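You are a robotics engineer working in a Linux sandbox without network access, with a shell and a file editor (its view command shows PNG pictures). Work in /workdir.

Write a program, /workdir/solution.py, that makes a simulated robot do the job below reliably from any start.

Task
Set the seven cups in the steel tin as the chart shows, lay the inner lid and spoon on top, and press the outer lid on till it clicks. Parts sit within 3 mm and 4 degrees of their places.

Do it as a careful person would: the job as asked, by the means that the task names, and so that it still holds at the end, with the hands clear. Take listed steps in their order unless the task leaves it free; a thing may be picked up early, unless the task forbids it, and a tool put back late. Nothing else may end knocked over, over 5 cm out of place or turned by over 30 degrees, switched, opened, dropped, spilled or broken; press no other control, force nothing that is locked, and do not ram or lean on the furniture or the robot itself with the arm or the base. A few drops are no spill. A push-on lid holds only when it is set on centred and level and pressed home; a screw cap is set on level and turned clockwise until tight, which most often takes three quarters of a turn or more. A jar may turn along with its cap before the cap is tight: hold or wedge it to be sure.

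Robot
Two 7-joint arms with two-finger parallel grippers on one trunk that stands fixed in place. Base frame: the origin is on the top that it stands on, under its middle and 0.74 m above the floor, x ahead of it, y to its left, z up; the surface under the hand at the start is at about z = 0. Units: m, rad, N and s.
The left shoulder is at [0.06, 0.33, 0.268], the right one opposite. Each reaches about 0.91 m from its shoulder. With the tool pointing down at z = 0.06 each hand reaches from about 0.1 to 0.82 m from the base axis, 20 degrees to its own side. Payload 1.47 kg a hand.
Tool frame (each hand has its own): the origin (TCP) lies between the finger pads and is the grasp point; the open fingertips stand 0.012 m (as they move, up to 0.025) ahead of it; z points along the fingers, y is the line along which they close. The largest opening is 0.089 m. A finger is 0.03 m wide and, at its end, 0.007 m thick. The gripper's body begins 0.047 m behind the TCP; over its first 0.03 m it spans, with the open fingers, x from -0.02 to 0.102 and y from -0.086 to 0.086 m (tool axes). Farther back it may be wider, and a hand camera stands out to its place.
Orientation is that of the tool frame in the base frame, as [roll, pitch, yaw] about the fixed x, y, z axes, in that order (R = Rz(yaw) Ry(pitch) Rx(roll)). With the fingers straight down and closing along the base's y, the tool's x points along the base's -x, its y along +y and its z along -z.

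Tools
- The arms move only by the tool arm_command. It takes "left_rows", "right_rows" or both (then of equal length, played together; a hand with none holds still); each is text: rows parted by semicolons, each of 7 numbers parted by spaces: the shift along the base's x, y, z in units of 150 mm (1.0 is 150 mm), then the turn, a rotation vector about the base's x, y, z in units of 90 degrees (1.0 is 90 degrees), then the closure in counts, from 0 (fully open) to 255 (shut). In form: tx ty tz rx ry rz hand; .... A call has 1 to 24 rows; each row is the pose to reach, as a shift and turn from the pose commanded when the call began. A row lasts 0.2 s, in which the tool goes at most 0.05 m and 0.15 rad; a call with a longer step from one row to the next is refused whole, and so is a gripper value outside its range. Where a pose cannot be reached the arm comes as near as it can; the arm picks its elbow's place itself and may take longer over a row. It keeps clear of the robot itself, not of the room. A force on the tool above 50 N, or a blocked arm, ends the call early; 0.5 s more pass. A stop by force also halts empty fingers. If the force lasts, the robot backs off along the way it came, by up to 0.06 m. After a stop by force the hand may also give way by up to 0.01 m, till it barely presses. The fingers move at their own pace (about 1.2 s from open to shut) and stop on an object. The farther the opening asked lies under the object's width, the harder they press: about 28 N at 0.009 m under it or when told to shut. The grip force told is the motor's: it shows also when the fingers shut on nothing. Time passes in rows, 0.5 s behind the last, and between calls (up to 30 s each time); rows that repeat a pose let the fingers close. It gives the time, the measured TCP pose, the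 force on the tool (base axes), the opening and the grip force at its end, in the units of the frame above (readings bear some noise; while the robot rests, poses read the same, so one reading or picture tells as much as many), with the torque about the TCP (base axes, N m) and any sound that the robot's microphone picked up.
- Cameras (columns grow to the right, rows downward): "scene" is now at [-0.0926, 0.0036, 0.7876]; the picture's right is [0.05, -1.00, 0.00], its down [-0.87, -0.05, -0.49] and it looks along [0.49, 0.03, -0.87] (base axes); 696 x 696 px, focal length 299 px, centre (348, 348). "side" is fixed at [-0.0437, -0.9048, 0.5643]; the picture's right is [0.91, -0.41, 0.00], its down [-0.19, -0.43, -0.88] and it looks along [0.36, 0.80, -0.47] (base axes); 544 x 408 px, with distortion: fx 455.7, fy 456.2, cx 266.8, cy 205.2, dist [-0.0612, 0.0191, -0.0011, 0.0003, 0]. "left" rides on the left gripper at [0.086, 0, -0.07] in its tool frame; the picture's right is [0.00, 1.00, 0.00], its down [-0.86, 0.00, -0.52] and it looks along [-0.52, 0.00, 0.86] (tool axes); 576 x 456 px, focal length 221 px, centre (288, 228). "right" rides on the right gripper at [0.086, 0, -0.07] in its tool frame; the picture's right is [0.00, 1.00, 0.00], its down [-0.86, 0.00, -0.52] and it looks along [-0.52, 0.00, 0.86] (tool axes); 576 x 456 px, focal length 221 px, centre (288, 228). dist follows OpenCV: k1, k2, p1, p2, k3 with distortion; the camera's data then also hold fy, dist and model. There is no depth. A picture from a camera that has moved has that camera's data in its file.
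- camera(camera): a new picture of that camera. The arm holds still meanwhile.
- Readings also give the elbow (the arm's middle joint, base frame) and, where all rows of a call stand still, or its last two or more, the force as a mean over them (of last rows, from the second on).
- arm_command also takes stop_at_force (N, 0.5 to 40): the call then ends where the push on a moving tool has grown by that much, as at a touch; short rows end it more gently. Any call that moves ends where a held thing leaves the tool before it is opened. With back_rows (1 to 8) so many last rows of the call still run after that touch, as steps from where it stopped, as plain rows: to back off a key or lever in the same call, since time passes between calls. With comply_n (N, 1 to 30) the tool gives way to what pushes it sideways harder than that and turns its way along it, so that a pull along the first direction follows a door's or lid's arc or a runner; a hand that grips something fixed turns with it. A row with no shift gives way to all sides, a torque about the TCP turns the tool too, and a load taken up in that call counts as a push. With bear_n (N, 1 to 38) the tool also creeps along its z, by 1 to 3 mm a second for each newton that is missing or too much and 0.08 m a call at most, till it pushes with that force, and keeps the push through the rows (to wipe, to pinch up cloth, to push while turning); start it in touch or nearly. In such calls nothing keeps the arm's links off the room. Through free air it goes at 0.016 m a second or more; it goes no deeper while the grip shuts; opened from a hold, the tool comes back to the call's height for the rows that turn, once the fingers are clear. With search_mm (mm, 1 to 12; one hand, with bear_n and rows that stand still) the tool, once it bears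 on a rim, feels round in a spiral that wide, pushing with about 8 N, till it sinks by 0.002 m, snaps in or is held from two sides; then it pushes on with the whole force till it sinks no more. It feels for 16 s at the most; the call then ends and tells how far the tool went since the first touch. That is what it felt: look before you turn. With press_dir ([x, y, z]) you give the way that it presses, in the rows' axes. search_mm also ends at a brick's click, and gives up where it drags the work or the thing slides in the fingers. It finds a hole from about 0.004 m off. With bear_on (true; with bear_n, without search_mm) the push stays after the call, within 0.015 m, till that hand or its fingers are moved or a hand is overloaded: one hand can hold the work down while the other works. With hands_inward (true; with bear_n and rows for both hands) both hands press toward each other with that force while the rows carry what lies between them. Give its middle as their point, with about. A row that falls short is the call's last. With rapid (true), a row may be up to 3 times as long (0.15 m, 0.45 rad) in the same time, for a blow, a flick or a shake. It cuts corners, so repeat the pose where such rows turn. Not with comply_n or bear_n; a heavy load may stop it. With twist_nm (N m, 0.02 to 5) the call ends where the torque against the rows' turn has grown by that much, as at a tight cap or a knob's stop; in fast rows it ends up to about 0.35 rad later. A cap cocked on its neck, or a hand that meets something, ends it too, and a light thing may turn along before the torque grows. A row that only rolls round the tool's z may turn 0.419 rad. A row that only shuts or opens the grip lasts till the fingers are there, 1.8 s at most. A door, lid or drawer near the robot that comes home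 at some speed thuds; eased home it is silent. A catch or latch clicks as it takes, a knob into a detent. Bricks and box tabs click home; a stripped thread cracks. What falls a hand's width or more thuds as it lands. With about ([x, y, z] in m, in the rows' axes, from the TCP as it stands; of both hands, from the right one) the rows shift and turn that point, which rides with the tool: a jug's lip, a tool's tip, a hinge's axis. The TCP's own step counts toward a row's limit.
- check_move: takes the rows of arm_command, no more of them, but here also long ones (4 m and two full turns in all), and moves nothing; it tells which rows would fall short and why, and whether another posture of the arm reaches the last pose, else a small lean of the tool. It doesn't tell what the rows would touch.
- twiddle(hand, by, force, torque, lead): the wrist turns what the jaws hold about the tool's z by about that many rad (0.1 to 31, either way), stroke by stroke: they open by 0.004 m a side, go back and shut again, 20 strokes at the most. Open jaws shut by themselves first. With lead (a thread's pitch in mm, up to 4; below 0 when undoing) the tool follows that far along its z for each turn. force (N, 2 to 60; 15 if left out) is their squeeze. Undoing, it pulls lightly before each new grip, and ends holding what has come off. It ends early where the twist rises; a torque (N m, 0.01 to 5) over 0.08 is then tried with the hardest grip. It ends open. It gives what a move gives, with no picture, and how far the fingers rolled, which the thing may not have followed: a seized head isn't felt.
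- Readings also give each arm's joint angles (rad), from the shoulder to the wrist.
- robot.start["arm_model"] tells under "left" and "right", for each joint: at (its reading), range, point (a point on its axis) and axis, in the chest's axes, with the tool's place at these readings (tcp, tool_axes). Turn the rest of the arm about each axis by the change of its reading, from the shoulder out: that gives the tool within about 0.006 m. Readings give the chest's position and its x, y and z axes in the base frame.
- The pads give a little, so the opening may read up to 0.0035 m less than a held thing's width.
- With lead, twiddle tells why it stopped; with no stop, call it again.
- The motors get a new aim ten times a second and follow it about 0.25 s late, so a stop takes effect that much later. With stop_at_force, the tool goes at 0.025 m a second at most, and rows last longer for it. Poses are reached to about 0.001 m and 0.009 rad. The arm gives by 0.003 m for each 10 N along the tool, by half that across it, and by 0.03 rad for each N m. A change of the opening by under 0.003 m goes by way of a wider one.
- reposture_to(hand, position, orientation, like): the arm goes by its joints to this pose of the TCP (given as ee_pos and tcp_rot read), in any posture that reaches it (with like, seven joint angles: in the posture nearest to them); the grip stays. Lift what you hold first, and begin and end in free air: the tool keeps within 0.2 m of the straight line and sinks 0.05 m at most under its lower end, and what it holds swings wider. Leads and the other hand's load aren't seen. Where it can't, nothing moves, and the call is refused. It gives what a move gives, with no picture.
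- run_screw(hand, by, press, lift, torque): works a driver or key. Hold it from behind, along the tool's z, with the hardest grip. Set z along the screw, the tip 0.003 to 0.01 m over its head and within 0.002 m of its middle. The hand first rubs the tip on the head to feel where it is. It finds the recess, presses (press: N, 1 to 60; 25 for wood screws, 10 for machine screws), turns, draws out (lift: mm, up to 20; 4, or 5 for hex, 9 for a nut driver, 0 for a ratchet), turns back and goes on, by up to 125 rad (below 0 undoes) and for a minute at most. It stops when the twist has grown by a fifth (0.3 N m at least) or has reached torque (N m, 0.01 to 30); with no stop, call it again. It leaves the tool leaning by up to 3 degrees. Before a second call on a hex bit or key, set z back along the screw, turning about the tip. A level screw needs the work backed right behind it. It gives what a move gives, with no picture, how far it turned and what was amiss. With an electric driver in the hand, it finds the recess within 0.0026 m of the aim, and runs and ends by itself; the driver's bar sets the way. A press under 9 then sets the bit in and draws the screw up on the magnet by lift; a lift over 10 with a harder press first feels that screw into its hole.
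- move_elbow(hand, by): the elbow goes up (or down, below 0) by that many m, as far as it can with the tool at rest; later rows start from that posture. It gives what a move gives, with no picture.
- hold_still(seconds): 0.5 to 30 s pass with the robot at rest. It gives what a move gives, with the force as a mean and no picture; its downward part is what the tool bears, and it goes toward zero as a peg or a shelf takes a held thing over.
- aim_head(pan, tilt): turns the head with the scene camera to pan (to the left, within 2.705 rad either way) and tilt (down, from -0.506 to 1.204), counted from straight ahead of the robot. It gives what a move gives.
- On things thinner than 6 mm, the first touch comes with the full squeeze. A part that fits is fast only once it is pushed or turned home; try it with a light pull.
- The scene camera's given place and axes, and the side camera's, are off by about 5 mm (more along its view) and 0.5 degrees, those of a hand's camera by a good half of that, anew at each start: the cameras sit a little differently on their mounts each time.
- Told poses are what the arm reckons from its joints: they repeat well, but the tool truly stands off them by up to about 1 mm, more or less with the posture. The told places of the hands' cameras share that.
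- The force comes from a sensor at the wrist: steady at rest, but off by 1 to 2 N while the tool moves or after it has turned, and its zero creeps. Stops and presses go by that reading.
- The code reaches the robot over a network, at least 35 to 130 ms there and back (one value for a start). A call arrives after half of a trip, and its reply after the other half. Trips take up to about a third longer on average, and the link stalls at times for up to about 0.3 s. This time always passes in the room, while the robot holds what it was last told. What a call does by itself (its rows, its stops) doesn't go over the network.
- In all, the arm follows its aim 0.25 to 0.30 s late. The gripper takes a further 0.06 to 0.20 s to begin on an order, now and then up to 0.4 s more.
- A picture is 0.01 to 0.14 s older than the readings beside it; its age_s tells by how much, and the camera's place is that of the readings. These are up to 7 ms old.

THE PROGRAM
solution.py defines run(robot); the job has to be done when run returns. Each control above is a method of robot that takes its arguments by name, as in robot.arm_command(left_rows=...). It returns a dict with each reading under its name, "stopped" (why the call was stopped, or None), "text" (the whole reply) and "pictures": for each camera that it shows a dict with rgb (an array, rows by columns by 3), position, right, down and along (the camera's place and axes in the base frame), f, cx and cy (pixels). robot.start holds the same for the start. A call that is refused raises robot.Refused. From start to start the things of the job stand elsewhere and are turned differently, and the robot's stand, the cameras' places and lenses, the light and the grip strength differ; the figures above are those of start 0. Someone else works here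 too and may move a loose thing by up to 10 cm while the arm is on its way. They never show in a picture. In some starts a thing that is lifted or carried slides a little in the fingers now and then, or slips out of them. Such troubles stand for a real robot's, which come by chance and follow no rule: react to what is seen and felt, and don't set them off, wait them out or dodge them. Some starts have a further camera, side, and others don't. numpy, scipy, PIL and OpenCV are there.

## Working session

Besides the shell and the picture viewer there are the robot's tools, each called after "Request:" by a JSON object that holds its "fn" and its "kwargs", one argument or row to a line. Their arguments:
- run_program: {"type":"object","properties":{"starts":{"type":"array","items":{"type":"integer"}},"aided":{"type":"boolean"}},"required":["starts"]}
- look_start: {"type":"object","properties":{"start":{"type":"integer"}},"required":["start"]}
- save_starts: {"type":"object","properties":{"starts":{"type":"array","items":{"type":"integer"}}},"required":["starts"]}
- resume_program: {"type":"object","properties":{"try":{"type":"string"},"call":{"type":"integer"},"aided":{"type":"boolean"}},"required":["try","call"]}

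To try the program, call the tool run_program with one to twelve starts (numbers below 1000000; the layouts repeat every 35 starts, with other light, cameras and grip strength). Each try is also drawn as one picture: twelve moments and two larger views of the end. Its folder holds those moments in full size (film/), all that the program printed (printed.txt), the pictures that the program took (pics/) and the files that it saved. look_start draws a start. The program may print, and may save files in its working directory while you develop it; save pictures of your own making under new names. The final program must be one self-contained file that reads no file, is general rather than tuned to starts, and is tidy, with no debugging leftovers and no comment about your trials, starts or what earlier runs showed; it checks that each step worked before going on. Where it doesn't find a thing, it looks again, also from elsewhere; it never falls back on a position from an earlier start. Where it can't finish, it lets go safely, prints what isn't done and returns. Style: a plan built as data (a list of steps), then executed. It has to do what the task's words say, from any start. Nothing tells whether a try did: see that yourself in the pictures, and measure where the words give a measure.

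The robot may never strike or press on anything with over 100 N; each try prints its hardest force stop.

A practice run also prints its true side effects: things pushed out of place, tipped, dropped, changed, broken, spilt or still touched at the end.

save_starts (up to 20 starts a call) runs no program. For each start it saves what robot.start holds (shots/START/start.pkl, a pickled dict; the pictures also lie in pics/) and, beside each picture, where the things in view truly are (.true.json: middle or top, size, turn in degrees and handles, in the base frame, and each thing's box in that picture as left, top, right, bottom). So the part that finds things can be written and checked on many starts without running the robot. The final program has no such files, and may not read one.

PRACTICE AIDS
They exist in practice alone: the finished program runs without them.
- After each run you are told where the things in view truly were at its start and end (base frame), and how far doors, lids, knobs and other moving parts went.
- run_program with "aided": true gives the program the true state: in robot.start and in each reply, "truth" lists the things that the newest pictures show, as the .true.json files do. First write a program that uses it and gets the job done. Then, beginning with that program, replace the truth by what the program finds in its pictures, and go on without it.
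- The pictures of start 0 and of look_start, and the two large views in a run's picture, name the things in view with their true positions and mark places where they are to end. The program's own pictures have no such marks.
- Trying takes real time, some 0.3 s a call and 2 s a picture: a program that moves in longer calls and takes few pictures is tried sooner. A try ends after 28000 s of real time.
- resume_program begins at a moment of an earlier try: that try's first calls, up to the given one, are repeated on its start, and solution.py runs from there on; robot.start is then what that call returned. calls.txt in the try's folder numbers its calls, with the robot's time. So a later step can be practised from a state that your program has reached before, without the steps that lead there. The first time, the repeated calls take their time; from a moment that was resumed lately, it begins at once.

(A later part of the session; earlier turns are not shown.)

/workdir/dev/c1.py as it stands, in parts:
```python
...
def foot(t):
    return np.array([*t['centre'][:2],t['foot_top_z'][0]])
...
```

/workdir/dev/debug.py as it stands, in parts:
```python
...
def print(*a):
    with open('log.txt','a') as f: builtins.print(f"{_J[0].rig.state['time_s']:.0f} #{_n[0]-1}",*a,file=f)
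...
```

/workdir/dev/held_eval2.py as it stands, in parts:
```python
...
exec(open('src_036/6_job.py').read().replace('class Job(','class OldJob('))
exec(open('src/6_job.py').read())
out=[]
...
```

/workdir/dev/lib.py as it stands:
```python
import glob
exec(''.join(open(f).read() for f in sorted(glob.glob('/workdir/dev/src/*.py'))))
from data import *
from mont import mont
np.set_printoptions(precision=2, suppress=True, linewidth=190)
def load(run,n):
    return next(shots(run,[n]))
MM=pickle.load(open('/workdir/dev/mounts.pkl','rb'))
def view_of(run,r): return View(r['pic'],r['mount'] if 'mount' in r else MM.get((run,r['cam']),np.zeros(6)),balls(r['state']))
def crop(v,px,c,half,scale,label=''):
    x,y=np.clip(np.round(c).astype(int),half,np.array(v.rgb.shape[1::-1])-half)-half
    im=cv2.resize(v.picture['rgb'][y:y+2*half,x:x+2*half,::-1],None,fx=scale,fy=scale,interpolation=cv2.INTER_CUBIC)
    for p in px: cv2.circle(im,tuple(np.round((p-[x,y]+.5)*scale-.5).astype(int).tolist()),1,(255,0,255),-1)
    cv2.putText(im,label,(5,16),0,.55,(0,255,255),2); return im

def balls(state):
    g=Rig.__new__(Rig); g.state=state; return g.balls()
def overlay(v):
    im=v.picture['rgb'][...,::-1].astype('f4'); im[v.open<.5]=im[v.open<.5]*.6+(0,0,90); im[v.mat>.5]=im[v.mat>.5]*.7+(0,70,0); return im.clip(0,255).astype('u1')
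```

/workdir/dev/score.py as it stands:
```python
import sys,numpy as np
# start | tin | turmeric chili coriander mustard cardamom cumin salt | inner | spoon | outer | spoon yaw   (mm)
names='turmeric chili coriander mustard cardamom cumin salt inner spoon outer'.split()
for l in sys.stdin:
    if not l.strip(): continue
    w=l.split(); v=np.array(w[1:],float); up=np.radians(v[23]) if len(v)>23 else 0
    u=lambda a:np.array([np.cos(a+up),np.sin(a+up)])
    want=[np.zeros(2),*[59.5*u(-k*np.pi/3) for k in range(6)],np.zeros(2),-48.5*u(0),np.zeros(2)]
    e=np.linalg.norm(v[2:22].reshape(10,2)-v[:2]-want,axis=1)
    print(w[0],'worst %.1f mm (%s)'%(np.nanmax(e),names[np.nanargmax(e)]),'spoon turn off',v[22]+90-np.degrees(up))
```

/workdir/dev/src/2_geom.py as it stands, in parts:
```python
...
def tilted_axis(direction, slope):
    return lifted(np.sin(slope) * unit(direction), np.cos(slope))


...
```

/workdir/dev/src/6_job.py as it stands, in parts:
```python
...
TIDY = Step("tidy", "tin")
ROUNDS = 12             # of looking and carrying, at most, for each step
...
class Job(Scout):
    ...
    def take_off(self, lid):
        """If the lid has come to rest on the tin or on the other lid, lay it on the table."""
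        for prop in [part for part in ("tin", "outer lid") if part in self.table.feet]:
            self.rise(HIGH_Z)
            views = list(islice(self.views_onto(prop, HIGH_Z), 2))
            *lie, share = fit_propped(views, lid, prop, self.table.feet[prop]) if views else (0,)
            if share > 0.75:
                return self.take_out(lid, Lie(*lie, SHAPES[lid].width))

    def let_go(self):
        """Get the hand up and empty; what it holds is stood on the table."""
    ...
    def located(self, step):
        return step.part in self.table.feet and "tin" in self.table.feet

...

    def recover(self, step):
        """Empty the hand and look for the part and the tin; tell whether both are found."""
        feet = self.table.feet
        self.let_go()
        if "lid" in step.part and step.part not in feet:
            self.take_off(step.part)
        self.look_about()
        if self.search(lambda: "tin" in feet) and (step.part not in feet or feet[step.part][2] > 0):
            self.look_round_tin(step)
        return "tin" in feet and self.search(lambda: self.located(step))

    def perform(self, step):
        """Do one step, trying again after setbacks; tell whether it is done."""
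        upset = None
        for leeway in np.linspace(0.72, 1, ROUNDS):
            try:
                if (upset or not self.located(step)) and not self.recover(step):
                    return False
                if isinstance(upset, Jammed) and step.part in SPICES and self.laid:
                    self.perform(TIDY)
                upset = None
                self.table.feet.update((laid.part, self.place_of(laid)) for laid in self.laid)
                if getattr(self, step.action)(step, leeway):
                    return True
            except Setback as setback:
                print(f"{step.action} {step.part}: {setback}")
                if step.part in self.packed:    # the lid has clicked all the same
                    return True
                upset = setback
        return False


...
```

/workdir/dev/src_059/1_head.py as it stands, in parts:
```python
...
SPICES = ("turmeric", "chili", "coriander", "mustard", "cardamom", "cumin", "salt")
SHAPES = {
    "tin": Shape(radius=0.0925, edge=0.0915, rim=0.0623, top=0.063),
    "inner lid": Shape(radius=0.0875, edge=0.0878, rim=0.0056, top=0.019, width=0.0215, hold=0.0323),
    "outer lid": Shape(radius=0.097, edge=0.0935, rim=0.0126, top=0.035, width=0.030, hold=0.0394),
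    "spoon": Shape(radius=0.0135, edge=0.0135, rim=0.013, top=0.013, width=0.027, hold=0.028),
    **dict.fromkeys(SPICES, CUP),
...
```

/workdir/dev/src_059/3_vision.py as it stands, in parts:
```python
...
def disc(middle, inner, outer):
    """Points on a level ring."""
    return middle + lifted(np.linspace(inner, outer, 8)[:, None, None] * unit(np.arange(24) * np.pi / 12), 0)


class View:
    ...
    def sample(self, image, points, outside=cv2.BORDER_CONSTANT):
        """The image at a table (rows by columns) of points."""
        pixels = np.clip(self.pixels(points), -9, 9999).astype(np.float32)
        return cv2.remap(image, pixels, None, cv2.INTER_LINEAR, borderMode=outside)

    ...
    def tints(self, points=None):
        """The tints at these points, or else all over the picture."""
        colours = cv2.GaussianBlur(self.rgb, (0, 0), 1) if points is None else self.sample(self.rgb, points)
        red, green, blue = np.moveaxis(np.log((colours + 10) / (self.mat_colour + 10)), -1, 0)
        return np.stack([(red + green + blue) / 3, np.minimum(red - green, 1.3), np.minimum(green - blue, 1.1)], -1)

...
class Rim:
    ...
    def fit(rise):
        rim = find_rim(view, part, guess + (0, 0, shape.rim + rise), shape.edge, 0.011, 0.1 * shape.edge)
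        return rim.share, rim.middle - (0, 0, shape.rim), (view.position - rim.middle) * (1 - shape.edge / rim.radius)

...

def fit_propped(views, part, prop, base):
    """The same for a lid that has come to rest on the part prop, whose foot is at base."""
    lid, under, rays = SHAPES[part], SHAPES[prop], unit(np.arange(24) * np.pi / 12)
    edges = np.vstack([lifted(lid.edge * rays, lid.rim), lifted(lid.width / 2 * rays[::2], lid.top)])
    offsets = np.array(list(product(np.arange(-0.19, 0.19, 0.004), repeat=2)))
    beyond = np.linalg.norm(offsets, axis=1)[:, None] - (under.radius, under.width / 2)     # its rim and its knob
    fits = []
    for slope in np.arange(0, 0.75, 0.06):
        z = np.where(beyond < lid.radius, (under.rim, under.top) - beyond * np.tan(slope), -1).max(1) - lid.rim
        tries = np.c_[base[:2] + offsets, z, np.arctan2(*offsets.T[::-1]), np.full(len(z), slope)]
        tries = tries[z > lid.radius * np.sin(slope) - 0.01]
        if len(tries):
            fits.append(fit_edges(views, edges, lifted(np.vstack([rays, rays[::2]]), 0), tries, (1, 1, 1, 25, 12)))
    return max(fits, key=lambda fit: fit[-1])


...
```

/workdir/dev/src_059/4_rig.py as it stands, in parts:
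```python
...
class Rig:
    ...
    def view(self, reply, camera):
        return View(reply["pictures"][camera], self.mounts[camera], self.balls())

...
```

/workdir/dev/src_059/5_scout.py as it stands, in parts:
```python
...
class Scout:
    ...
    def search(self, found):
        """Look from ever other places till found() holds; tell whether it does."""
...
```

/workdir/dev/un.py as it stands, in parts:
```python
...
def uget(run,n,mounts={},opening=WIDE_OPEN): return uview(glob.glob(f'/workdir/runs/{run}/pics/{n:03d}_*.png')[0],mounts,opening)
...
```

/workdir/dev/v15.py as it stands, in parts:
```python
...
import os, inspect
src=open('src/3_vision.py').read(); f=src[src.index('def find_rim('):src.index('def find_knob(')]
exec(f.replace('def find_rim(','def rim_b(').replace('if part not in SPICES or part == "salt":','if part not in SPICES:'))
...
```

View /workdir/view/a.png

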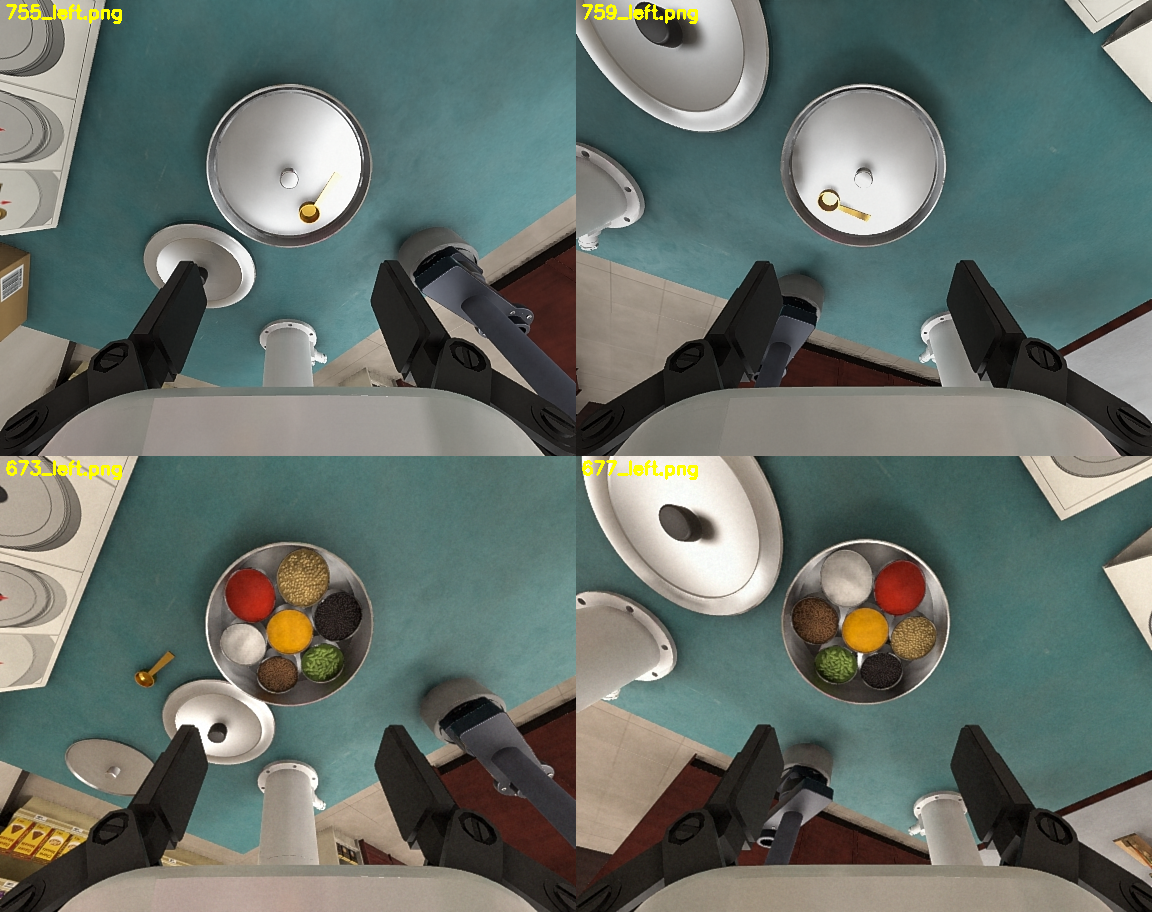

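```bash
cd /workdir/dev; cat t_prop.py; cat > t64.py <<'E'
from un import *
import re
def feat(view, part, foot, direction, slope):
    lid, axis = SHAPES[part], tilted_axis(direction, slope)
    knob = view.tints(disc(foot + lid.top * axis, 0.002, 0.008))
    around = view.tints(disc(foot + lid.rim * axis, 0.03, 0.065))
    return '(col %.2f dark %.2f open %.1f)'%(np.percentile(around[..., 2], 85), np.median(knob[..., 0]) - np.median(around[..., 0]), view.sample(view.open,disc(foot + lid.top * axis, 0.002, 0.008)).mean())
for run,ns,part,tin,other in (('059_start1061',(755,759),'outer lid',(.277,.015,0),None),('059_start1062',(673,677),'inner lid',(.287,.089,0),None)):
    vs=[uget(run,n) for n in ns]; f=fit_propped(vs,part,'tin',np.array(tin)); print('NEG',run,f[0]*1000,np.degrees(f[1:3]),'%.2f'%f[3],*[feat(v,part,*f[:3]) for v in vs])
for f in sorted(glob.glob('../runs/054*/log.txt')):
    run=f.split('/')[2]; part=None
    for l in open(f):
        m=re.search(r'(?:DROP|lay|close) (inner lid|outer lid)',l)
        if m: part=m[1]
        m=re.search(r'#(\d+) +PROP (tin|outer lid) \[(.*?)\] \[(.*?)\] (\S+)',l)
        if m:
            n=int(m[1]); foot=np.array(m[3].split(),float)/1000; d,s=np.radians(np.array(m[4].split(),float))
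            rs=[load(run,k) for k in (n-1,n)]; t=rs[1]['T'].get(part) or rs[0]['T'].get(part)
            print(run,n,part,'on',m[2],m[5],'err',t and round(np.linalg.norm(foot[:2]-t['centre'][:2])*1000),t and t['tilt'],*[feat(view_of(run,r),part,foot,d,s) for r in rs])
E
./py t64.py
```

```text
from lib import *
for part,half in (('inner lid',.0095),('outer lid',.0175)):
  out=[]; neg=[]
  for run in ['054_start266','054_start268','054_start269','054_start270','054_start271']:
    last=None
    for l in open(f'../runs/{run}/log.txt'):
        if 'DROP' in l: last=l if 'DROP '+part in l else None
        elif 'PROP' in l and last:
            prop='tin' if 'PROP tin' in l else 'outer lid'
            n=int(l.split()[1][1:]); rs=[load(run,k) for k in (n-1,n)]; vs=[view_of(run,r) for r in rs]
            f=fit_propped(vs,part,prop,rs[0]['feet'][prop])
            t=[t for r in rs for t in r['truth'] if t['name']==part]
            ok=False
            if t:
                t=t[0]; ax=lifted(np.sin(np.radians(t['tilt']))*unit(f[1]),np.cos(np.radians(t['tilt']))); h=SHAPES[part].hold
                e=f[0]+h*lifted(np.sin(f[2])*unit(f[1]),np.cos(f[2]))-np.array(t['centre'])-(h-half)*ax; ok=np.linalg.norm(e)<.015
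            if ok: out.append([np.linalg.norm(e[:2])*1000,e@ax*1000,f[3]*100]); last=None
            else: neg.append(round(f[3]*100))
            if prop!='tin': last=None
  o=np.array(out); print(part,'xy max',o[:,0].max().round(1),'\n z',o[:,1].round().astype(int),'\n share',o[:,2].round().astype(int),'neg',neg)
NEG 059_start1061 [280.5   16.25  42.65] [19.15 -0.17] 0.67 (col 0.03 dark 0.02 open 1.0) (col 0.02 dark 0.09 open 1.0)
NEG 059_start1062 [290.5   84.5   62.65] [-49.3   1.2] 0.78 (col 0.53 dark 0.06 open 1.0) (col 0.53 dark 0.25 open 1.0)
054_start266 23 inner lid on tin 0.79 err 4 23 (col 0.11 dark -0.14 open 1.0) (col 0.07 dark -2.74 open 0.1)
054_start266 34 inner lid on tin 0.81 err 3 25 (col 0.10 dark -0.15 open 1.0) (col 0.07 dark -0.01 open 1.0)
054_start266 45 inner lid on tin 0.65 err 235 6 (col 0.03 dark 0.04 open 1.0) (col 0.04 dark 0.07 open 1.0)
054_start266 47 inner lid on outer lid 0.91 err 1 6 (col 0.05 dark 0.01 open 1.0) (col 0.05 dark 0.00 open 1.0)
054_start266 58 inner lid on tin 0.66 err 228 6 (col 0.03 dark 0.05 open 1.0) (col 0.03 dark 0.09 open 1.0)
054_start266 60 inner lid on outer lid 0.92 err 1 6 (col 0.05 dark 0.01 open 1.0) (col 0.05 dark -0.00 open 1.0)
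054_start266 76 outer lid on tin 0.98 err 3 9 (col 0.03 dark -0.97 open 1.0) (col 0.06 dark -0.98 open 1.0)
054_start266 87 outer lid on tin 0.98 err 1 0 (col 0.03 dark -0.94 open 1.0) (col -0.02 dark -0.82 open 1.0)
054_start266 98 outer lid on tin 0.97 err 1 6 (col 0.05 dark -0.95 open 1.0) (col 0.00 dark -0.98 open 1.0)
054_start266 109 outer lid on tin 0.98 err 2 0 (col 0.02 dark -1.00 open 1.0) (col 0.06 dark -0.91 open 1.0)
054_start266 111 outer lid on tin 0.98 err 1 0 (col 0.02 dark -1.00 open 1.0) (col 0.06 dark -0.92 open 1.0)
054_start266 113 outer lid on tin 0.97 err 1 0 (col 0.02 dark -0.99 open 1.0) (col 0.05 dark -0.91 open 1.0)
054_start266 115 outer lid on tin 0.98 err 1 0 (col 0.02 dark -1.00 open 1.0) (col 0.05 dark -0.92 open 1.0)
054_start266 117 outer lid on tin 0.98 err 2 0 (col 0.02 dark -1.00 open 1.0) (col 0.06 dark -0.92 open 1.0)
054_start267 23 inner lid on tin 0.64 err 248 9 (col 0.04 dark 0.08 open 1.0) (col 0.04 dark 0.14 open 1.0)
054_start267 25 inner lid on outer lid 0.63 err 132 9 (col 0.04 dark -0.92 open 1.0) (col 0.03 dark -0.82 open 1.0)
054_start267 33 inner lid on tin 0.71 err 240 9 (col 0.06 dark 0.13 open 1.0) (col 0.06 dark 0.05 open 1.0)
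054_start267 35 inner lid on outer lid 0.60 err 138 9 (col 0.03 dark -0.82 open 1.0) (col 0.05 dark -0.97 open 1.0)
054_start267 45 inner lid on tin 0.64 err 241 9 (col 0.04 dark 0.15 open 1.0) (col 0.04 dark 0.07 open 1.0)
054_start267 47 inner lid on outer lid 0.65 err 4 9 (col 0.06 dark -0.00 open 1.0) (col 0.05 dark -0.02 open 1.0)
054_start267 55 inner lid on tin 0.72 err 242 9 (col 0.06 dark 0.05 open 1.0) (col 0.06 dark 0.04 open 1.0)
054_start267 57 inner lid on outer lid 0.58 err 134 9 (col 0.03 dark -0.97 open 1.0) (col 0.05 dark -1.00 open 1.0)
054_start267 67 inner lid on tin 0.66 err 241 9 (col 0.04 dark 0.12 open 1.0) (col 0.04 dark 0.04 open 1.0)
054_start267 69 inner lid on outer lid 0.65 err 3 9 (col 0.06 dark -0.01 open 1.0) (col 0.05 dark -0.03 open 1.0)
054_start267 77 inner lid on tin 0.68 err 237 9 (col 0.06 dark 0.03 open 1.0) (col 0.05 dark 0.07 open 1.0)
054_start267 79 inner lid on outer lid 0.59 err 135 9 (col 0.03 dark -0.85 open 1.0) (col 0.05 dark -0.98 open 1.0)
054_start267 90 inner lid on tin 0.64 err 248 9 (col 0.04 dark 0.10 open 1.0) (col 0.04 dark 0.15 open 1.0)
054_start267 92 inner lid on outer lid 0.65 err 3 9 (col 0.06 dark -0.00 open 1.0) (col 0.05 dark -0.02 open 1.0)
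054_start267 100 inner lid on tin 0.68 err 237 9 (col 0.06 dark 0.03 open 1.0) (col 0.06 dark 0.06 open 1.0)
054_start267 102 inner lid on outer lid 0.58 err 135 9 (col 0.03 dark -0.95 open 1.0) (col 0.05 dark -1.01 open 1.0)
054_start267 113 inner lid on tin 0.63 err 248 9 (col 0.04 dark 0.09 open 1.0) (col 0.04 dark 0.08 open 1.0)
054_start267 115 inner lid on outer lid 0.63 err 127 9 (col 0.04 dark 0.05 open 1.0) (col 0.01 dark -1.08 open 1.0)
054_start267 123 inner lid on tin 0.71 err 242 9 (col 0.06 dark -0.25 open 1.0) (col 0.06 dark 0.04 open 1.0)
054_start267 125 inner lid on outer lid 0.58 err 136 9 (col 0.03 dark -0.86 open 1.0) (col 0.05 dark -0.99 open 1.0)
054_start267 135 inner lid on tin 0.70 err 240 9 (col 0.07 dark 0.02 open 1.0) (col 0.06 dark 0.04 open 1.0)
054_start267 137 inner lid on outer lid 0.57 err 135 9 (col 0.03 dark -0.90 open 1.0) (col 0.05 dark -1.00 open 1.0)
054_start267 148 inner lid on tin 0.65 err 247 9 (col 0.04 dark 0.10 open 1.0) (col 0.04 dark 0.09 open 1.0)
054_start267 150 inner lid on outer lid 0.63 err 128 9 (col 0.04 dark -0.66 open 1.0) (col 0.01 dark -1.01 open 1.0)
054_start267 158 inner lid on tin 0.71 err 242 9 (col 0.06 dark -0.23 open 1.0) (col 0.05 dark 0.05 open 1.0)
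054_start267 160 inner lid on outer lid 0.58 err 136 9 (col 0.03 dark -0.95 open 1.0) (col 0.05 dark -0.95 open 1.0)
054_start267 167 inner lid on tin 0.65 err 236 9 (col 0.03 dark 0.27 open 1.0) (col 0.04 dark 0.06 open 1.0)
054_start267 169 inner lid on outer lid 0.60 err 136 9 (col 0.03 dark -0.84 open 1.0) (col 0.05 dark -0.98 open 1.0)
054_start267 179 inner lid on tin 0.65 err 237 9 (col 0.04 dark 0.11 open 1.0) (col 0.03 dark 0.04 open 1.0)
054_start267 181 inner lid on outer lid 0.56 err 129 9 (col 0.04 dark -1.00 open 1.0) (col 0.03 dark -0.91 open 1.0)
054_start267 188 inner lid on tin 0.70 err 242 9 (col 0.07 dark -0.18 open 1.0) (col 0.06 dark 0.05 open 1.0)
054_start267 190 inner lid on outer lid 0.59 err 137 9 (col 0.03 dark -0.86 open 1.0) (col 0.05 dark -0.98 open 1.0)
054_start267 201 inner lid on tin 0.64 err 248 9 (col 0.04 dark 0.11 open 1.0) (col 0.04 dark 0.10 open 1.0)
054_start267 203 inner lid on outer lid 0.62 err 133 9 (col 0.04 dark -0.89 open 1.0) (col 0.01 dark -0.79 open 1.0)
054_start267 211 inner lid on tin 0.69 err 241 9 (col 0.06 dark -0.02 open 1.0) (col 0.06 dark 0.05 open 1.0)
054_start267 213 inner lid on outer lid 0.59 err 136 9 (col 0.03 dark -0.96 open 1.0) (col 0.05 dark -0.99 open 1.0)
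054_start267 222 inner lid on tin 0.70 err 242 9 (col 0.06 dark -0.15 open 1.0) (col 0.05 dark 0.05 open 1.0)
054_start267 224 inner lid on outer lid 0.56 err 138 9 (col 0.03 dark -0.85 open 1.0) (col 0.05 dark -0.99 open 1.0)
054_start267 234 inner lid on tin 0.64 err 242 9 (col 0.04 dark 0.14 open 1.0) (col 0.04 dark 0.08 open 1.0)
054_start267 236 inner lid on outer lid 0.68 err 2 9 (col 0.07 dark -0.00 open 1.0) (col 0.05 dark -0.04 open 1.0)
054_start267 244 inner lid on tin 0.65 err 240 9 (col 0.04 dark 0.11 open 1.0) (col 0.04 dark 0.05 open 1.0)
054_start267 246 inner lid on outer lid 0.65 err 134 9 (col 0.04 dark -0.87 open 1.0) (col 0.01 dark -0.74 open 1.0)
054_start267 254 inner lid on tin 0.69 err 240 9 (col 0.06 dark 0.01 open 1.0) (col 0.06 dark 0.04 open 1.0)
054_start267 256 inner lid on outer lid 0.59 err 136 9 (col 0.03 dark -0.86 open 1.0) (col 0.05 dark -0.99 open 1.0)
054_start267 273 inner lid on tin 0.65 err 241 9 (col 0.04 dark 0.12 open 1.0) (col 0.04 dark 0.05 open 1.0)
054_start267 275 inner lid on outer lid 0.68 err 3 9 (col 0.06 dark -0.01 open 1.0) (col 0.05 dark -0.05 open 1.0)
054_start267 283 inner lid on tin 0.64 err 242 9 (col 0.04 dark 0.14 open 1.0) (col 0.03 dark 0.08 open 1.0)
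054_start267 285 inner lid on outer lid 0.60 err 133 9 (col 0.04 dark -0.88 open 1.0) (col 0.01 dark -0.74 open 1.0)
054_start267 293 inner lid on tin 0.66 err 237 9 (col 0.04 dark 0.10 open 1.0) (col 0.04 dark 0.02 open 1.0)
054_start267 295 inner lid on outer lid 0.69 err 3 9 (col 0.07 dark 0.00 open 1.0) (col 0.05 dark -0.03 open 1.0)
054_start267 303 inner lid on tin 0.70 err 242 9 (col 0.05 dark 0.11 open 1.0) (col 0.06 dark 0.05 open 1.0)
054_start267 305 inner lid on outer lid 0.59 err 136 9 (col 0.03 dark -0.85 open 1.0) (col 0.05 dark -1.01 open 1.0)
054_start267 315 inner lid on tin 0.71 err 242 9 (col 0.06 dark 0.09 open 1.0) (col 0.06 dark 0.03 open 1.0)
054_start267 317 inner lid on outer lid 0.58 err 139 9 (col 0.03 dark -0.81 open 1.0) (col 0.05 dark -0.98 open 1.0)
054_start267 326 inner lid on tin 0.69 err 241 9 (col 0.04 dark 0.19 open 1.0) (col 0.05 dark 0.05 open 1.0)
054_start267 328 inner lid on outer lid 0.57 err 138 9 (col 0.03 dark -0.82 open 1.0) (col 0.05 dark -0.98 open 1.0)
054_start267 338 inner lid on tin 0.65 err 241 9 (col 0.04 dark 0.11 open 1.0) (col 0.04 dark 0.05 open 1.0)
054_start267 340 inner lid on outer lid 0.67 err 3 9 (col 0.07 dark -0.00 open 1.0) (col 0.05 dark -0.04 open 1.0)
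054_start267 347 inner lid on tin 0.64 err 243 9 (col 0.04 dark 0.14 open 1.0) (col 0.04 dark 0.12 open 1.0)
054_start267 349 inner lid on outer lid 0.67 err 3 9 (col 0.06 dark -0.01 open 1.0) (col 0.05 dark -0.04 open 1.0)
054_start267 363 inner lid on tin 0.70 err 242 9 (col 0.06 dark 0.14 open 1.0) (col 0.05 dark 0.04 open 1.0)
054_start267 365 inner lid on outer lid 0.58 err 136 9 (col 0.03 dark -0.85 open 1.0) (col 0.05 dark -0.98 open 1.0)
054_start267 376 inner lid on tin 0.72 err 241 9 (col 0.06 dark 0.03 open 1.0) (col 0.05 dark 0.05 open 1.0)
054_start267 378 inner lid on outer lid 0.58 err 136 9 (col 0.03 dark -0.85 open 1.0) (col 0.05 dark -0.99 open 1.0)
054_start267 385 inner lid on tin 0.67 err 240 9 (col 0.03 dark 0.28 open 1.0) (col 0.05 dark 0.04 open 1.0)
054_start267 387 inner lid on outer lid 0.58 err 139 9 (col 0.03 dark -0.78 open 1.0) (col 0.05 dark -0.97 open 1.0)
054_start267 404 inner lid on tin 0.71 err 240 9 (col 0.06 dark 0.10 open 1.0) (col 0.05 dark 0.03 open 1.0)
054_start267 406 inner lid on outer lid 0.60 err 138 9 (col 0.03 dark -0.81 open 1.0) (col 0.05 dark -0.97 open 1.0)
054_start267 417 inner lid on tin 0.62 err 246 9 (col 0.04 dark 0.10 open 1.0) (col 0.04 dark 0.09 open 1.0)
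054_start267 419 inner lid on outer lid 0.63 err 132 9 (col 0.04 dark -0.91 open 1.0) (col 0.01 dark -0.81 open 1.0)
054_start267 427 inner lid on tin 0.71 err 242 9 (col 0.06 dark -0.25 open 1.0) (col 0.05 dark 0.04 open 1.0)
054_start267 429 inner lid on outer lid 0.57 err 138 9 (col 0.03 dark -0.82 open 1.0) (col 0.05 dark -1.00 open 1.0)
054_start268 23 inner lid on tin 0.82 err 4 24 (col 0.10 dark -0.07 open 1.0) (col 0.08 dark -2.63 open 0.1)
054_start268 34 inner lid on tin 0.81 err 5 26 (col 0.10 dark -0.03 open 1.0) (col 0.08 dark 0.03 open 0.9)
054_start268 45 inner lid on tin 0.65 err 187 6 (col 0.03 dark 0.21 open 1.0) (col 0.04 dark 0.26 open 1.0)
054_start268 47 inner lid on outer lid 0.93 err 1 6 (col 0.04 dark 0.02 open 1.0) (col 0.05 dark 0.03 open 1.0)
054_start268 58 inner lid on tin 0.87 err 2 0 (col 0.06 dark -0.02 open 1.0) (col 0.06 dark -0.03 open 1.0)
054_start268 77 outer lid on tin 0.79 err 6 21 (col 0.12 dark -0.73 open 0.1) (col 0.12 dark -0.84 open 1.0)
054_start268 88 outer lid on tin 0.80 err 5 21 (col 0.11 dark -0.71 open 1.0) (col 0.11 dark -0.79 open 1.0)
054_start268 90 outer lid on tin 0.80 err 5 21 (col 0.11 dark -0.69 open 1.0) (col 0.11 dark -0.77 open 1.0)
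054_start268 92 outer lid on tin 0.80 err 5 21 (col 0.12 dark -0.67 open 1.0) (col 0.11 dark -0.78 open 1.0)
054_start268 94 outer lid on tin 0.77 err 5 21 (col 0.11 dark -0.63 open 1.0) (col 0.11 dark -0.75 open 1.0)
054_start268 96 outer lid on tin 0.79 err 6 21 (col 0.11 dark -0.64 open 1.0) (col 0.11 dark -0.74 open 1.0)
054_start268 98 outer lid on tin 0.77 err 5 21 (col 0.11 dark -0.62 open 1.0) (col 0.11 dark -0.73 open 1.0)
054_start268 100 outer lid on tin 0.79 err 5 21 (col 0.11 dark -0.62 open 1.0) (col 0.11 dark -0.72 open 1.0)
054_start268 102 outer lid on tin 0.80 err 5 21 (col 0.11 dark -0.63 open 1.0) (col 0.11 dark -0.73 open 1.0)
054_start268 104 outer lid on tin 0.78 err 5 21 (col 0.10 dark -0.62 open 1.0) (col 0.11 dark -0.71 open 1.0)
054_start268 106 outer lid on tin 0.79 err 4 21 (col 0.11 dark -0.65 open 1.0) (col 0.11 dark -0.71 open 1.0)
054_start268 108 outer lid on tin 0.79 err 6 21 (col 0.11 dark -0.65 open 1.0) (col 0.11 dark -0.71 open 1.0)
054_start268 110 outer lid on tin 0.79 err 4 21 (col 0.11 dark -0.65 open 1.0) (col 0.11 dark -0.72 open 1.0)
054_start268 112 outer lid on tin 0.78 err 6 21 (col 0.11 dark -0.64 open 1.0) (col 0.11 dark -0.73 open 1.0)
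054_start268 123 outer lid on tin 0.98 err 2 8 (col 0.04 dark -0.91 open 1.0) (col 0.06 dark -0.98 open 1.0)
054_start268 134 outer lid on tin 0.91 err 4 21 (col 0.10 dark -0.79 open 0.5) (col 0.08 dark -0.91 open 1.0)
054_start269 23 inner lid on tin 0.86 err 2 0 (col 0.06 dark -0.07 open 1.0) (col 0.05 dark -0.05 open 1.0)
054_start269 34 inner lid on tin 0.65 err 305 13 (col 0.04 dark 0.19 open 1.0) (col 0.04 dark 0.02 open 1.0)
054_start269 36 inner lid on outer lid 0.88 err 2 13 (col 0.07 dark 0.02 open 1.0) (col 0.06 dark 0.01 open 1.0)
054_start269 47 inner lid on tin 0.65 err 181 6 (col 0.04 dark 0.19 open 1.0) (col 0.05 dark 0.02 open 1.0)
054_start269 49 inner lid on outer lid 0.89 err 1 6 (col 0.04 dark 0.04 open 1.0) (col 0.07 dark -0.01 open 1.0)
054_start269 60 inner lid on tin 0.81 err 4 23 (col 0.10 dark -0.13 open 1.0) (col 0.07 dark 0.05 open 0.9)
054_start269 76 outer lid on tin 0.80 err 7 24 (col 0.07 dark -0.69 open 1.0) (col 0.08 dark -0.91 open 1.0)
054_start269 87 outer lid on tin 0.99 err 3 6 (col 0.03 dark -1.01 open 1.0) (col 0.06 dark -0.96 open 1.0)
054_start269 89 outer lid on tin 0.99 err 3 6 (col 0.04 dark -1.02 open 1.0) (col 0.06 dark -0.95 open 1.0)
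054_start269 91 outer lid on tin 0.99 err 3 6 (col 0.03 dark -1.01 open 1.0) (col 0.05 dark -0.96 open 1.0)
054_start269 102 outer lid on tin 0.99 err 3 6 (col 0.04 dark -1.01 open 1.0) (col 0.05 dark -0.95 open 1.0)
054_start269 113 outer lid on tin 0.76 err 8 27 (col 0.09 dark -0.63 open 1.0) (col 0.12 dark -0.82 open 1.0)
054_start269 115 outer lid on tin 0.75 err 9 27 (col 0.10 dark -0.60 open 1.0) (col 0.12 dark -0.82 open 1.0)
054_start270 23 inner lid on tin 0.63 err 490 0 (col 0.03 dark 0.16 open 1.0) (col 0.04 dark 0.22 open 1.0)
054_start270 25 inner lid on outer lid 0.68 err 232 0 (col 0.01 dark -1.07 open 1.0) (col 0.02 dark -1.08 open 1.0)
054_start270 33 inner lid on tin 0.69 err 487 0 (col 0.04 dark 0.40 open 1.0) (col 0.04 dark 0.01 open 1.0)
054_start270 35 inner lid on outer lid 0.74 err 228 0 (col 0.03 dark -0.85 open 1.0) (col 0.05 dark -0.98 open 1.0)
054_start270 45 inner lid on tin 0.62 err 244 9 (col 0.03 dark 0.14 open 1.0) (col 0.03 dark 0.20 open 1.0)
054_start270 47 inner lid on outer lid 0.81 err 0 9 (col 0.04 dark 0.01 open 1.0) (col 0.04 dark -0.00 open 1.0)
054_start270 49 inner lid on tin 0.64 err 242 9 (col 0.03 dark 0.16 open 1.0) (col 0.03 dark 0.22 open 1.0)
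054_start270 51 inner lid on outer lid 0.80 err 1 9 (col 0.04 dark 0.02 open 1.0) (col 0.04 dark -0.02 open 1.0)
054_start270 53 inner lid on tin 0.64 err 243 9 (col 0.03 dark 0.18 open 1.0) (col 0.04 dark 0.19 open 1.0)
054_start270 55 inner lid on outer lid 0.81 err 1 9 (col 0.04 dark 0.02 open 1.0) (col 0.04 dark -0.01 open 1.0)
054_start270 66 inner lid on tin 0.78 err 3 23 (col 0.10 dark -0.02 open 1.0) (col 0.09 dark 0.04 open 1.0)
054_start270 77 inner lid on tin 0.64 err 200 6 (col 0.03 dark 0.17 open 1.0) (col 0.03 dark 0.22 open 1.0)
054_start270 79 inner lid on outer lid 0.85 err 2 6 (col 0.03 dark 0.00 open 0.0) (col 0.04 dark 0.02 open 1.0)
054_start270 95 outer lid on tin 0.96 err 2 6 (col 0.03 dark -0.94 open 1.0) (col 0.01 dark -0.80 open 1.0)
054_start270 106 outer lid on tin 0.89 err 4 22 (col 0.10 dark -0.78 open 1.0) (col 0.10 dark -0.74 open 0.8)
054_start270 117 outer lid on tin 0.99 err 1 6 (col 0.03 dark -0.98 open 1.0) (col 0.05 dark -0.90 open 1.0)
054_start270 119 outer lid on tin 0.99 err 2 6 (col 0.03 dark -0.95 open 1.0) (col 0.05 dark -0.89 open 1.0)
054_start270 130 outer lid on tin 0.76 err 8 23 (col 0.11 dark -0.61 open 1.0) (col 0.08 dark -0.78 open 1.0)
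054_start271 23 inner lid on tin 0.86 err 2 0 (col 0.06 dark 0.05 open 1.0) (col 0.05 dark 0.10 open 1.0)
054_start271 34 inner lid on tin 0.66 err 456 0 (col 0.03 dark 0.17 open 1.0) (col 0.02 dark 0.08 open 1.0)
054_start271 36 inner lid on outer lid 0.68 err 208 0 (col 0.02 dark -1.04 open 1.0) (col 0.03 dark -1.10 open 1.0)
054_start271 44 inner lid on tin 0.69 err 458 0 (col 0.04 dark 0.21 open 1.0) (col 0.05 dark 0.05 open 1.0)
054_start271 46 inner lid on outer lid 0.72 err 206 0 (col 0.01 dark -1.03 open 1.0) (col 0.02 dark -1.09 open 1.0)
054_start271 68 inner lid on tin 0.69 err 455 0 (col 0.04 dark 0.20 open 1.0) (col 0.05 dark 0.05 open 1.0)
054_start271 70 inner lid on outer lid 0.66 err 210 0 (col 0.02 dark -1.00 open 1.0) (col 0.03 dark -1.00 open 1.0)
054_start271 78 inner lid on tin 0.68 err 456 0 (col 0.03 dark 0.18 open 1.0) (col 0.04 dark 0.01 open 1.0)
054_start271 80 inner lid on outer lid 0.70 err 208 0 (col 0.02 dark -1.01 open 1.0) (col 0.03 dark -1.07 open 1.0)
054_start271 88 inner lid on tin 0.69 err 455 0 (col 0.04 dark 0.19 open 1.0) (col 0.05 dark 0.06 open 1.0)
054_start271 90 inner lid on outer lid 0.68 err 208 0 (col 0.01 dark -0.98 open 1.0) (col 0.03 dark -1.09 open 1.0)
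054_start271 106 inner lid on tin 0.89 err 2 0 (col 0.06 dark -0.02 open 1.0) (col 0.06 dark -0.08 open 1.0)
054_start271 117 inner lid on tin 0.84 err 6 24 (col 0.10 dark -0.13 open 1.0) (col 0.08 dark 0.01 open 0.8)
054_start271 133 outer lid on tin 0.99 err 3 6 (col 0.03 dark -0.95 open 1.0) (col 0.05 dark -0.95 open 1.0)
054_start271 144 outer lid on tin 0.80 err 8 24 (col 0.09 dark -0.66 open 1.0) (col 0.11 dark -0.93 open 1.0)
054_start271 146 outer lid on tin 0.83 err 8 24 (col 0.09 dark -0.69 open 1.0) (col 0.11 dark -0.94 open 1.0)
054_start271 148 outer lid on tin 0.80 err 8 24 (col 0.09 dark -0.70 open 1.0) (col 0.11 dark -0.93 open 1.0)
054_start271 150 outer lid on tin 0.81 err 8 24 (col 0.09 dark -0.68 open 1.0) (col 0.11 dark -0.91 open 1.0)
054_start271 152 outer lid on tin 0.79 err 9 24 (col 0.09 dark -0.69 open 1.0) (col 0.11 dark -0.90 open 1.0)
054_start271 154 outer lid on tin 0.80 err 8 24 (col 0.09 dark -0.67 open 1.0) (col 0.12 dark -0.90 open 1.0)
054_start271 156 outer lid on tin 0.79 err 9 24 (col 0.09 dark -0.69 open 1.0) (col 0.12 dark -0.90 open 1.0)
054_start271 158 outer lid on tin 0.79 err 7 24 (col 0.09 dark -0.64 open 1.0) (col 0.12 dark -0.91 open 1.0)
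054_start271 160 outer lid on tin 0.80 err 8 24 (col 0.09 dark -0.65 open 1.0) (col 0.12 dark -0.88 open 1.0)
054_start271 162 outer lid on tin 0.78 err 8 24 (col 0.09 dark -0.66 open 1.0) (col 0.12 dark -0.89 open 1.0)
054_start271 164 outer lid on tin 0.77 err 8 24 (col 0.09 dark -0.66 open 1.0) (col 0.12 dark -0.88 open 1.0)
054_start271 166 outer lid on tin 0.78 err 8 24 (col 0.09 dark -0.66 open 1.0) (col 0.12 dark -0.89 open 1.0)
054_start271 168 outer lid on tin 0.80 err 9 24 (col 0.09 dark -0.66 open 1.0) (col 0.11 dark -0.87 open 1.0)
054_start271 170 outer lid on tin 0.81 err 10 24 (col 0.09 dark -0.67 open 1.0) (col 0.12 dark -0.88 open 1.0)
054_start271 172 outer lid on tin 0.81 err 8 24 (col 0.09 dark -0.67 open 1.0) (col 0.12 dark -0.88 open 1.0)
054_start271 174 outer lid on tin 0.81 err 8 24 (col 0.09 dark -0.69 open 1.0) (col 0.12 dark -0.89 open 1.0)
054_start271 176 outer lid on tin 0.82 err 8 23 (col 0.09 dark -0.68 open 1.0) (col 0.12 dark -0.89 open 1.0)
054_start271 178 outer lid on tin 0.82 err 9 23 (col 0.09 dark -0.69 open 1.0) (col 0.12 dark -0.88 open 1.0)
054_start271 180 outer lid on tin 0.84 err 9 23 (col 0.09 dark -0.69 open 1.0) (col 0.12 dark -0.87 open 1.0)
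054_start271 182 outer lid on tin 0.80 err 8 23 (col 0.09 dark -0.69 open 1.0) (col 0.12 dark -0.88 open 1.0)
054_start271 184 outer lid on tin 0.81 err 9 23 (col 0.09 dark -0.68 open 1.0) (col 0.12 dark -0.87 open 1.0)
054_start271 186 outer lid on tin 0.81 err 9 23 (col 0.09 dark -0.67 open 1.0) (col 0.12 dark -0.87 open 1.0)
054_start271 188 outer lid on tin 0.82 err 9 23 (col 0.09 dark -0.67 open 1.0) (col 0.11 dark -0.88 open 1.0)
054_start271 190 outer lid on tin 0.82 err 9 23 (col 0.09 dark -0.66 open 1.0) (col 0.12 dark -0.88 open 1.0)
054_start271 201 outer lid on tin 0.82 err 6 20 (col 0.10 dark -0.68 open 0.4) (col 0.13 dark -0.84 open 1.0)
054_start271 203 outer lid on tin 0.80 err 6 20 (col 0.10 dark -0.66 open 0.5) (col 0.13 dark -0.86 open 1.0)
054_start271 205 outer lid on tin 0.80 err 7 20 (col 0.10 dark -0.69 open 0.3) (col 0.13 dark -0.85 open 1.0)
054_start271 207 outer lid on tin 0.81 err 8 20 (col 0.10 dark -0.66 open 0.7) (col 0.13 dark -0.84 open 1.0)
054_start271 209 outer lid on tin 0.82 err 6 20 (col 0.09 dark -0.65 open 0.3) (col 0.13 dark -0.84 open 1.0)
054_start271 211 outer lid on tin 0.81 err 6 20 (col 0.09 dark -0.68 open 0.2) (col 0.13 dark -0.85 open 1.0)
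054_start271 213 outer lid on tin 0.80 err 6 20 (col 0.09 dark -0.69 open 0.2) (col 0.12 dark -0.85 open 1.0)
054_start271 215 outer lid on tin 0.81 err 5 20 (col 0.09 dark -0.66 open 0.5) (col 0.13 dark -0.86 open 1.0)
054_start271 217 outer lid on tin 0.82 err 6 20 (col 0.10 dark -0.67 open 0.3) (col 0.13 dark -0.85 open 1.0)
054_start271 219 outer lid on tin 0.82 err 7 20 (col 0.10 dark -0.66 open 0.3) (col 0.13 dark -0.86 open 1.0)
054_start271 230 outer lid on tin 0.99 err 4 8 (col 0.05 dark -0.99 open 1.0) (col 0.06 dark -1.00 open 1.0)
054_start271 232 outer lid on tin 0.99 err 4 8 (col 0.05 dark -0.99 open 1.0) (col 0.06 dark -0.99 open 1.0)
```

```bash
cd /workdir/dev; python3 - <<'E'
def sub(f,a,b):
    s=open(f).read(); assert s.count(a)==1,(f,a,s.count(a)); open(f,'w').write(s.replace(a,b))
sub('src/3_vision.py','''def fit_propped(views, part, prop, base):''','''def shows_lid(views, part, foot, axis):
    """Whether there is plain steel with this lid's knob on it, in all the views that are open to the knob."""
    lid = SHAPES[part]
    knob, face = disc(foot + lid.top * axis, 0.002, 0.008), disc(foot + lid.rim * axis, 0.03, 0.065)
    verdicts = []
    for view in views:
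        if view.sample(view.open, knob).mean() > 0.9:
            black = np.median(view.tints(knob)[..., 0]) < np.median(view.tints(face)[..., 0]) - 0.42
            verdicts.append(np.percentile(view.tints(face)[..., 2], 85) < 0.3 and black == (part == "outer lid")
                            and view.sample(view.mat, face).mean() < 0.5)
    return any(verdicts) and all(verdicts)


def fit_propped(views, part, prop, base):''')
sub('src/3_vision.py','''(1, 1, 1, 25, 12)))
    return max(fits, key=lambda fit: fit[-1])''','''(1, 1, 1, 25, 12)))
    return max((fit for fit in fits if shows_lid(views, part, fit[0], tilted_axis(*fit[1:3]))),
               key=lambda fit: fit[-1], default=(base, 0, 0, 0))''')
sub('src/6_job.py','''            *lie, share = fit_propped(views, lid, prop, self.table.feet[prop]) if views else (0,)
''','''            *lie, share = fit_propped(views, lid, prop, self.table.feet[prop]) if views else (0,)
''')
sub('src/6_job.py','''    def recover(self, step):
        """Empty the hand and look for the part and the tin; tell whether both are found."""
        feet = self.table.feet
        self.let_go()
''','''    def recover(self, step, attempt):
        """Empty the hand and look for the part and the tin; tell whether both are found."""
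        feet = self.table.feet
        self.let_go()
        if attempt == 3 and self.search(lambda: self.located(step)):    # what lay awry may have been something else
            return True
''')
sub('src/6_job.py','''        upset = None
        for leeway in np.linspace(0.72, 1, ROUNDS):
            try:
                if (upset or not self.located(step)) and not self.recover(step):
                    return False
                if isinstance(upset, Jammed) and step.part in SPICES and self.laid:
                    self.perform(TIDY)
                upset = None
''','''        upset, attempts = None, 0
        for leeway in np.linspace(0.72, 1, ROUNDS):
            try:
                attempts += 1
                if (upset or not self.located(step)) and not self.recover(step, attempts):
                    return False
                if isinstance(upset, Jammed) and step.part in SPICES and self.laid:
                    self.perform(TIDY)
                upset, attempts = None, 0
''')
E
cat > t65.py <<'E'
from un import *
import re
from multiprocessing import Pool
jobs=[('059_start1061',(755,759),'outer lid','tin',(.277,.015,0)),('059_start1061',(738,742),'outer lid','tin',(.277,.015,0)),('059_start1062',(673,677),'inner lid','tin',(.287,.089,0)),('059_start1062',(690,695),'inner lid','tin',(.287,.089,0))]
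for f in sorted(glob.glob('../runs/054*/log.txt')):
    run=f.split('/')[2]; part=None; seen=Counter()
    for l in open(f):
        m=re.search(r'(?:DROP|lay|close) (inner lid|outer lid)',l)
        if m: part=m[1]
        if 'DROP' in l: seen=Counter()
        m=re.search(r'#(\d+) +PROP (tin|outer lid)',l)
        if m:
            seen[m[2]]+=1
            if seen[m[2]]<=(3 if '267' in run else 1): jobs.append((run,(int(m[1])-1,int(m[1])),part,m[2],None))
def one(j):
    cv2.setNumThreads(1); run,ns,part,prop,base=j
    if base: f=fit_propped([uget(run,n) for n in ns],part,prop,np.array(base)); return part,prop,'real-neg',f[3]
    rs=[load(run,k) for k in ns]; f=fit_propped([view_of(run,r) for r in rs],part,prop,rs[0]['feet'][prop]); t=rs[1]['T'].get(part) or rs[0]['T'].get(part)
    truly=np.linalg.norm(np.array(t['centre'][:2])-rs[0]['feet'][prop][:2])<.19 and t['centre'][2]>.025 and (prop=='outer lid' or t['tilt']>15 or t['centre'][2]>.06)
    return part,prop,'hit' if np.linalg.norm(f[0][:2]-t['centre'][:2])<.015 and f[3] else 'MISS' if truly else 'neg',f[3]
with Pool(2) as p: res=p.map(one,jobs)
for k in sorted({r[:3] for r in res}): print(k,sorted(round(r[3]*100) for r in res if r[:3]==k))
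E
OMP_NUM_THREADS=1 timeout 400 ./py t65.py
```

```text
('inner lid', 'outer lid', 'MISS') [37, 46]
('inner lid', 'outer lid', 'hit') [66, 79, 79, 88, 91, 93, 93, 95]
('inner lid', 'outer lid', 'neg') [0, 0]
('inner lid', 'tin', 'hit') [81, 81, 82, 83, 83, 83, 83, 85, 86, 88, 89]
('inner lid', 'tin', 'neg') [64, 64, 64, 65, 65, 65, 66, 66, 66, 66, 67, 72]
('inner lid', 'tin', 'real-neg') [0, 0]
('outer lid', 'tin', 'hit') [81, 83, 83, 84, 86, 86, 87, 92, 93, 96, 97, 97, 97, 98, 98, 98, 98, 99, 99, 99]
('outer lid', 'tin', 'real-neg') [52, 53]
```

```bash
cd /workdir/dev; python3 - <<'E'
def sub(f,a,b):
    s=open(f).read(); assert s.count(a)==1,(f,a,s.count(a)); open(f,'w').write(s.replace(a,b))
sub('src/6_job.py','''            *lie, share = fit_propped(views, lid, prop, self.table.feet[prop]) if views else (0,)
            if share > 0.75:''','''            *lie, share = fit_propped(views, lid, prop, self.table.feet[prop]) if views else (0,)
            if share > 0.65:''')
E
cat src/*.py > ../solution.py; awk 'length>120' ../solution.py; ./py -c "import ast;ast.parse(open('../solution.py').read())"; cp ../solution.py final_060.py; cp -r src src_060; python3 score.py <<'E'
1059 207 9 207 10 266 10 237 -41 178 -43 147 9 177 61 236 61 207 9 158 10 207 9 -89
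1060 300 -24 300 -24 358 -24 329 -76 269 -75 240 -23 271 29 329 27 301 -24 251 -23 300 -24 -90
1063 300 -45 300 -46 360 -45 331 -97 271 -96 241 -46 272 7 330 6 300 -46 251 -45 300 -45 -90
1064 301 -262 301 -262 362 -261 330 -314 270 -313 241 -262 272 -208 330 -211 301 -262 252 -262 301 -262 -90
1065 229 44 229 43 288 46 259 -7 201 -7 169 43 200 96 258 95 229 44 181 44 229 44 -89
1066 269 67 269 66 329 67 299 15 239 15 210 66 238 118 299 119 269 66 221 67 269 67 -89
1067 268 144 268 143 327 144 299 93 239 92 208 144 239 195 298 196 268 144 220 144 268 144 -91
1068 272 156 273 157 332 156 302 105 242 105 212 157 242 209 301 208 273 156 223 157 272 156 -90
1070 279 -44 280 -44 340 -44 309 -96 249 -95 220 -44 250 7 310 7 280 -45 231 -44 279 -44 -90
1071 214 -66 214 -66 275 -65 nan nan 184 -117 154 -66 186 -13 244 -16 214 -67 167 -66 214 -66 -90
E
```

```text
1059 worst 1.5 mm (coriander) spoon turn off 1.0
1060 worst 1.7 mm (cumin) spoon turn off 0.0
1063 worst 1.8 mm (cumin) spoon turn off 0.0
1064 worst 2.6 mm (cumin) spoon turn off 0.0
1065 worst 2.1 mm (chili) spoon turn off 1.0
1066 worst 1.4 mm (cumin) spoon turn off 1.0
1067 worst 1.4 mm (coriander) spoon turn off -1.0
1068 worst 1.5 mm (cumin) spoon turn off 0.0
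1070 worst 1.5 mm (chili) spoon turn off 0.0
1071 worst 2.3 mm (cumin) spoon turn off 0.0
```

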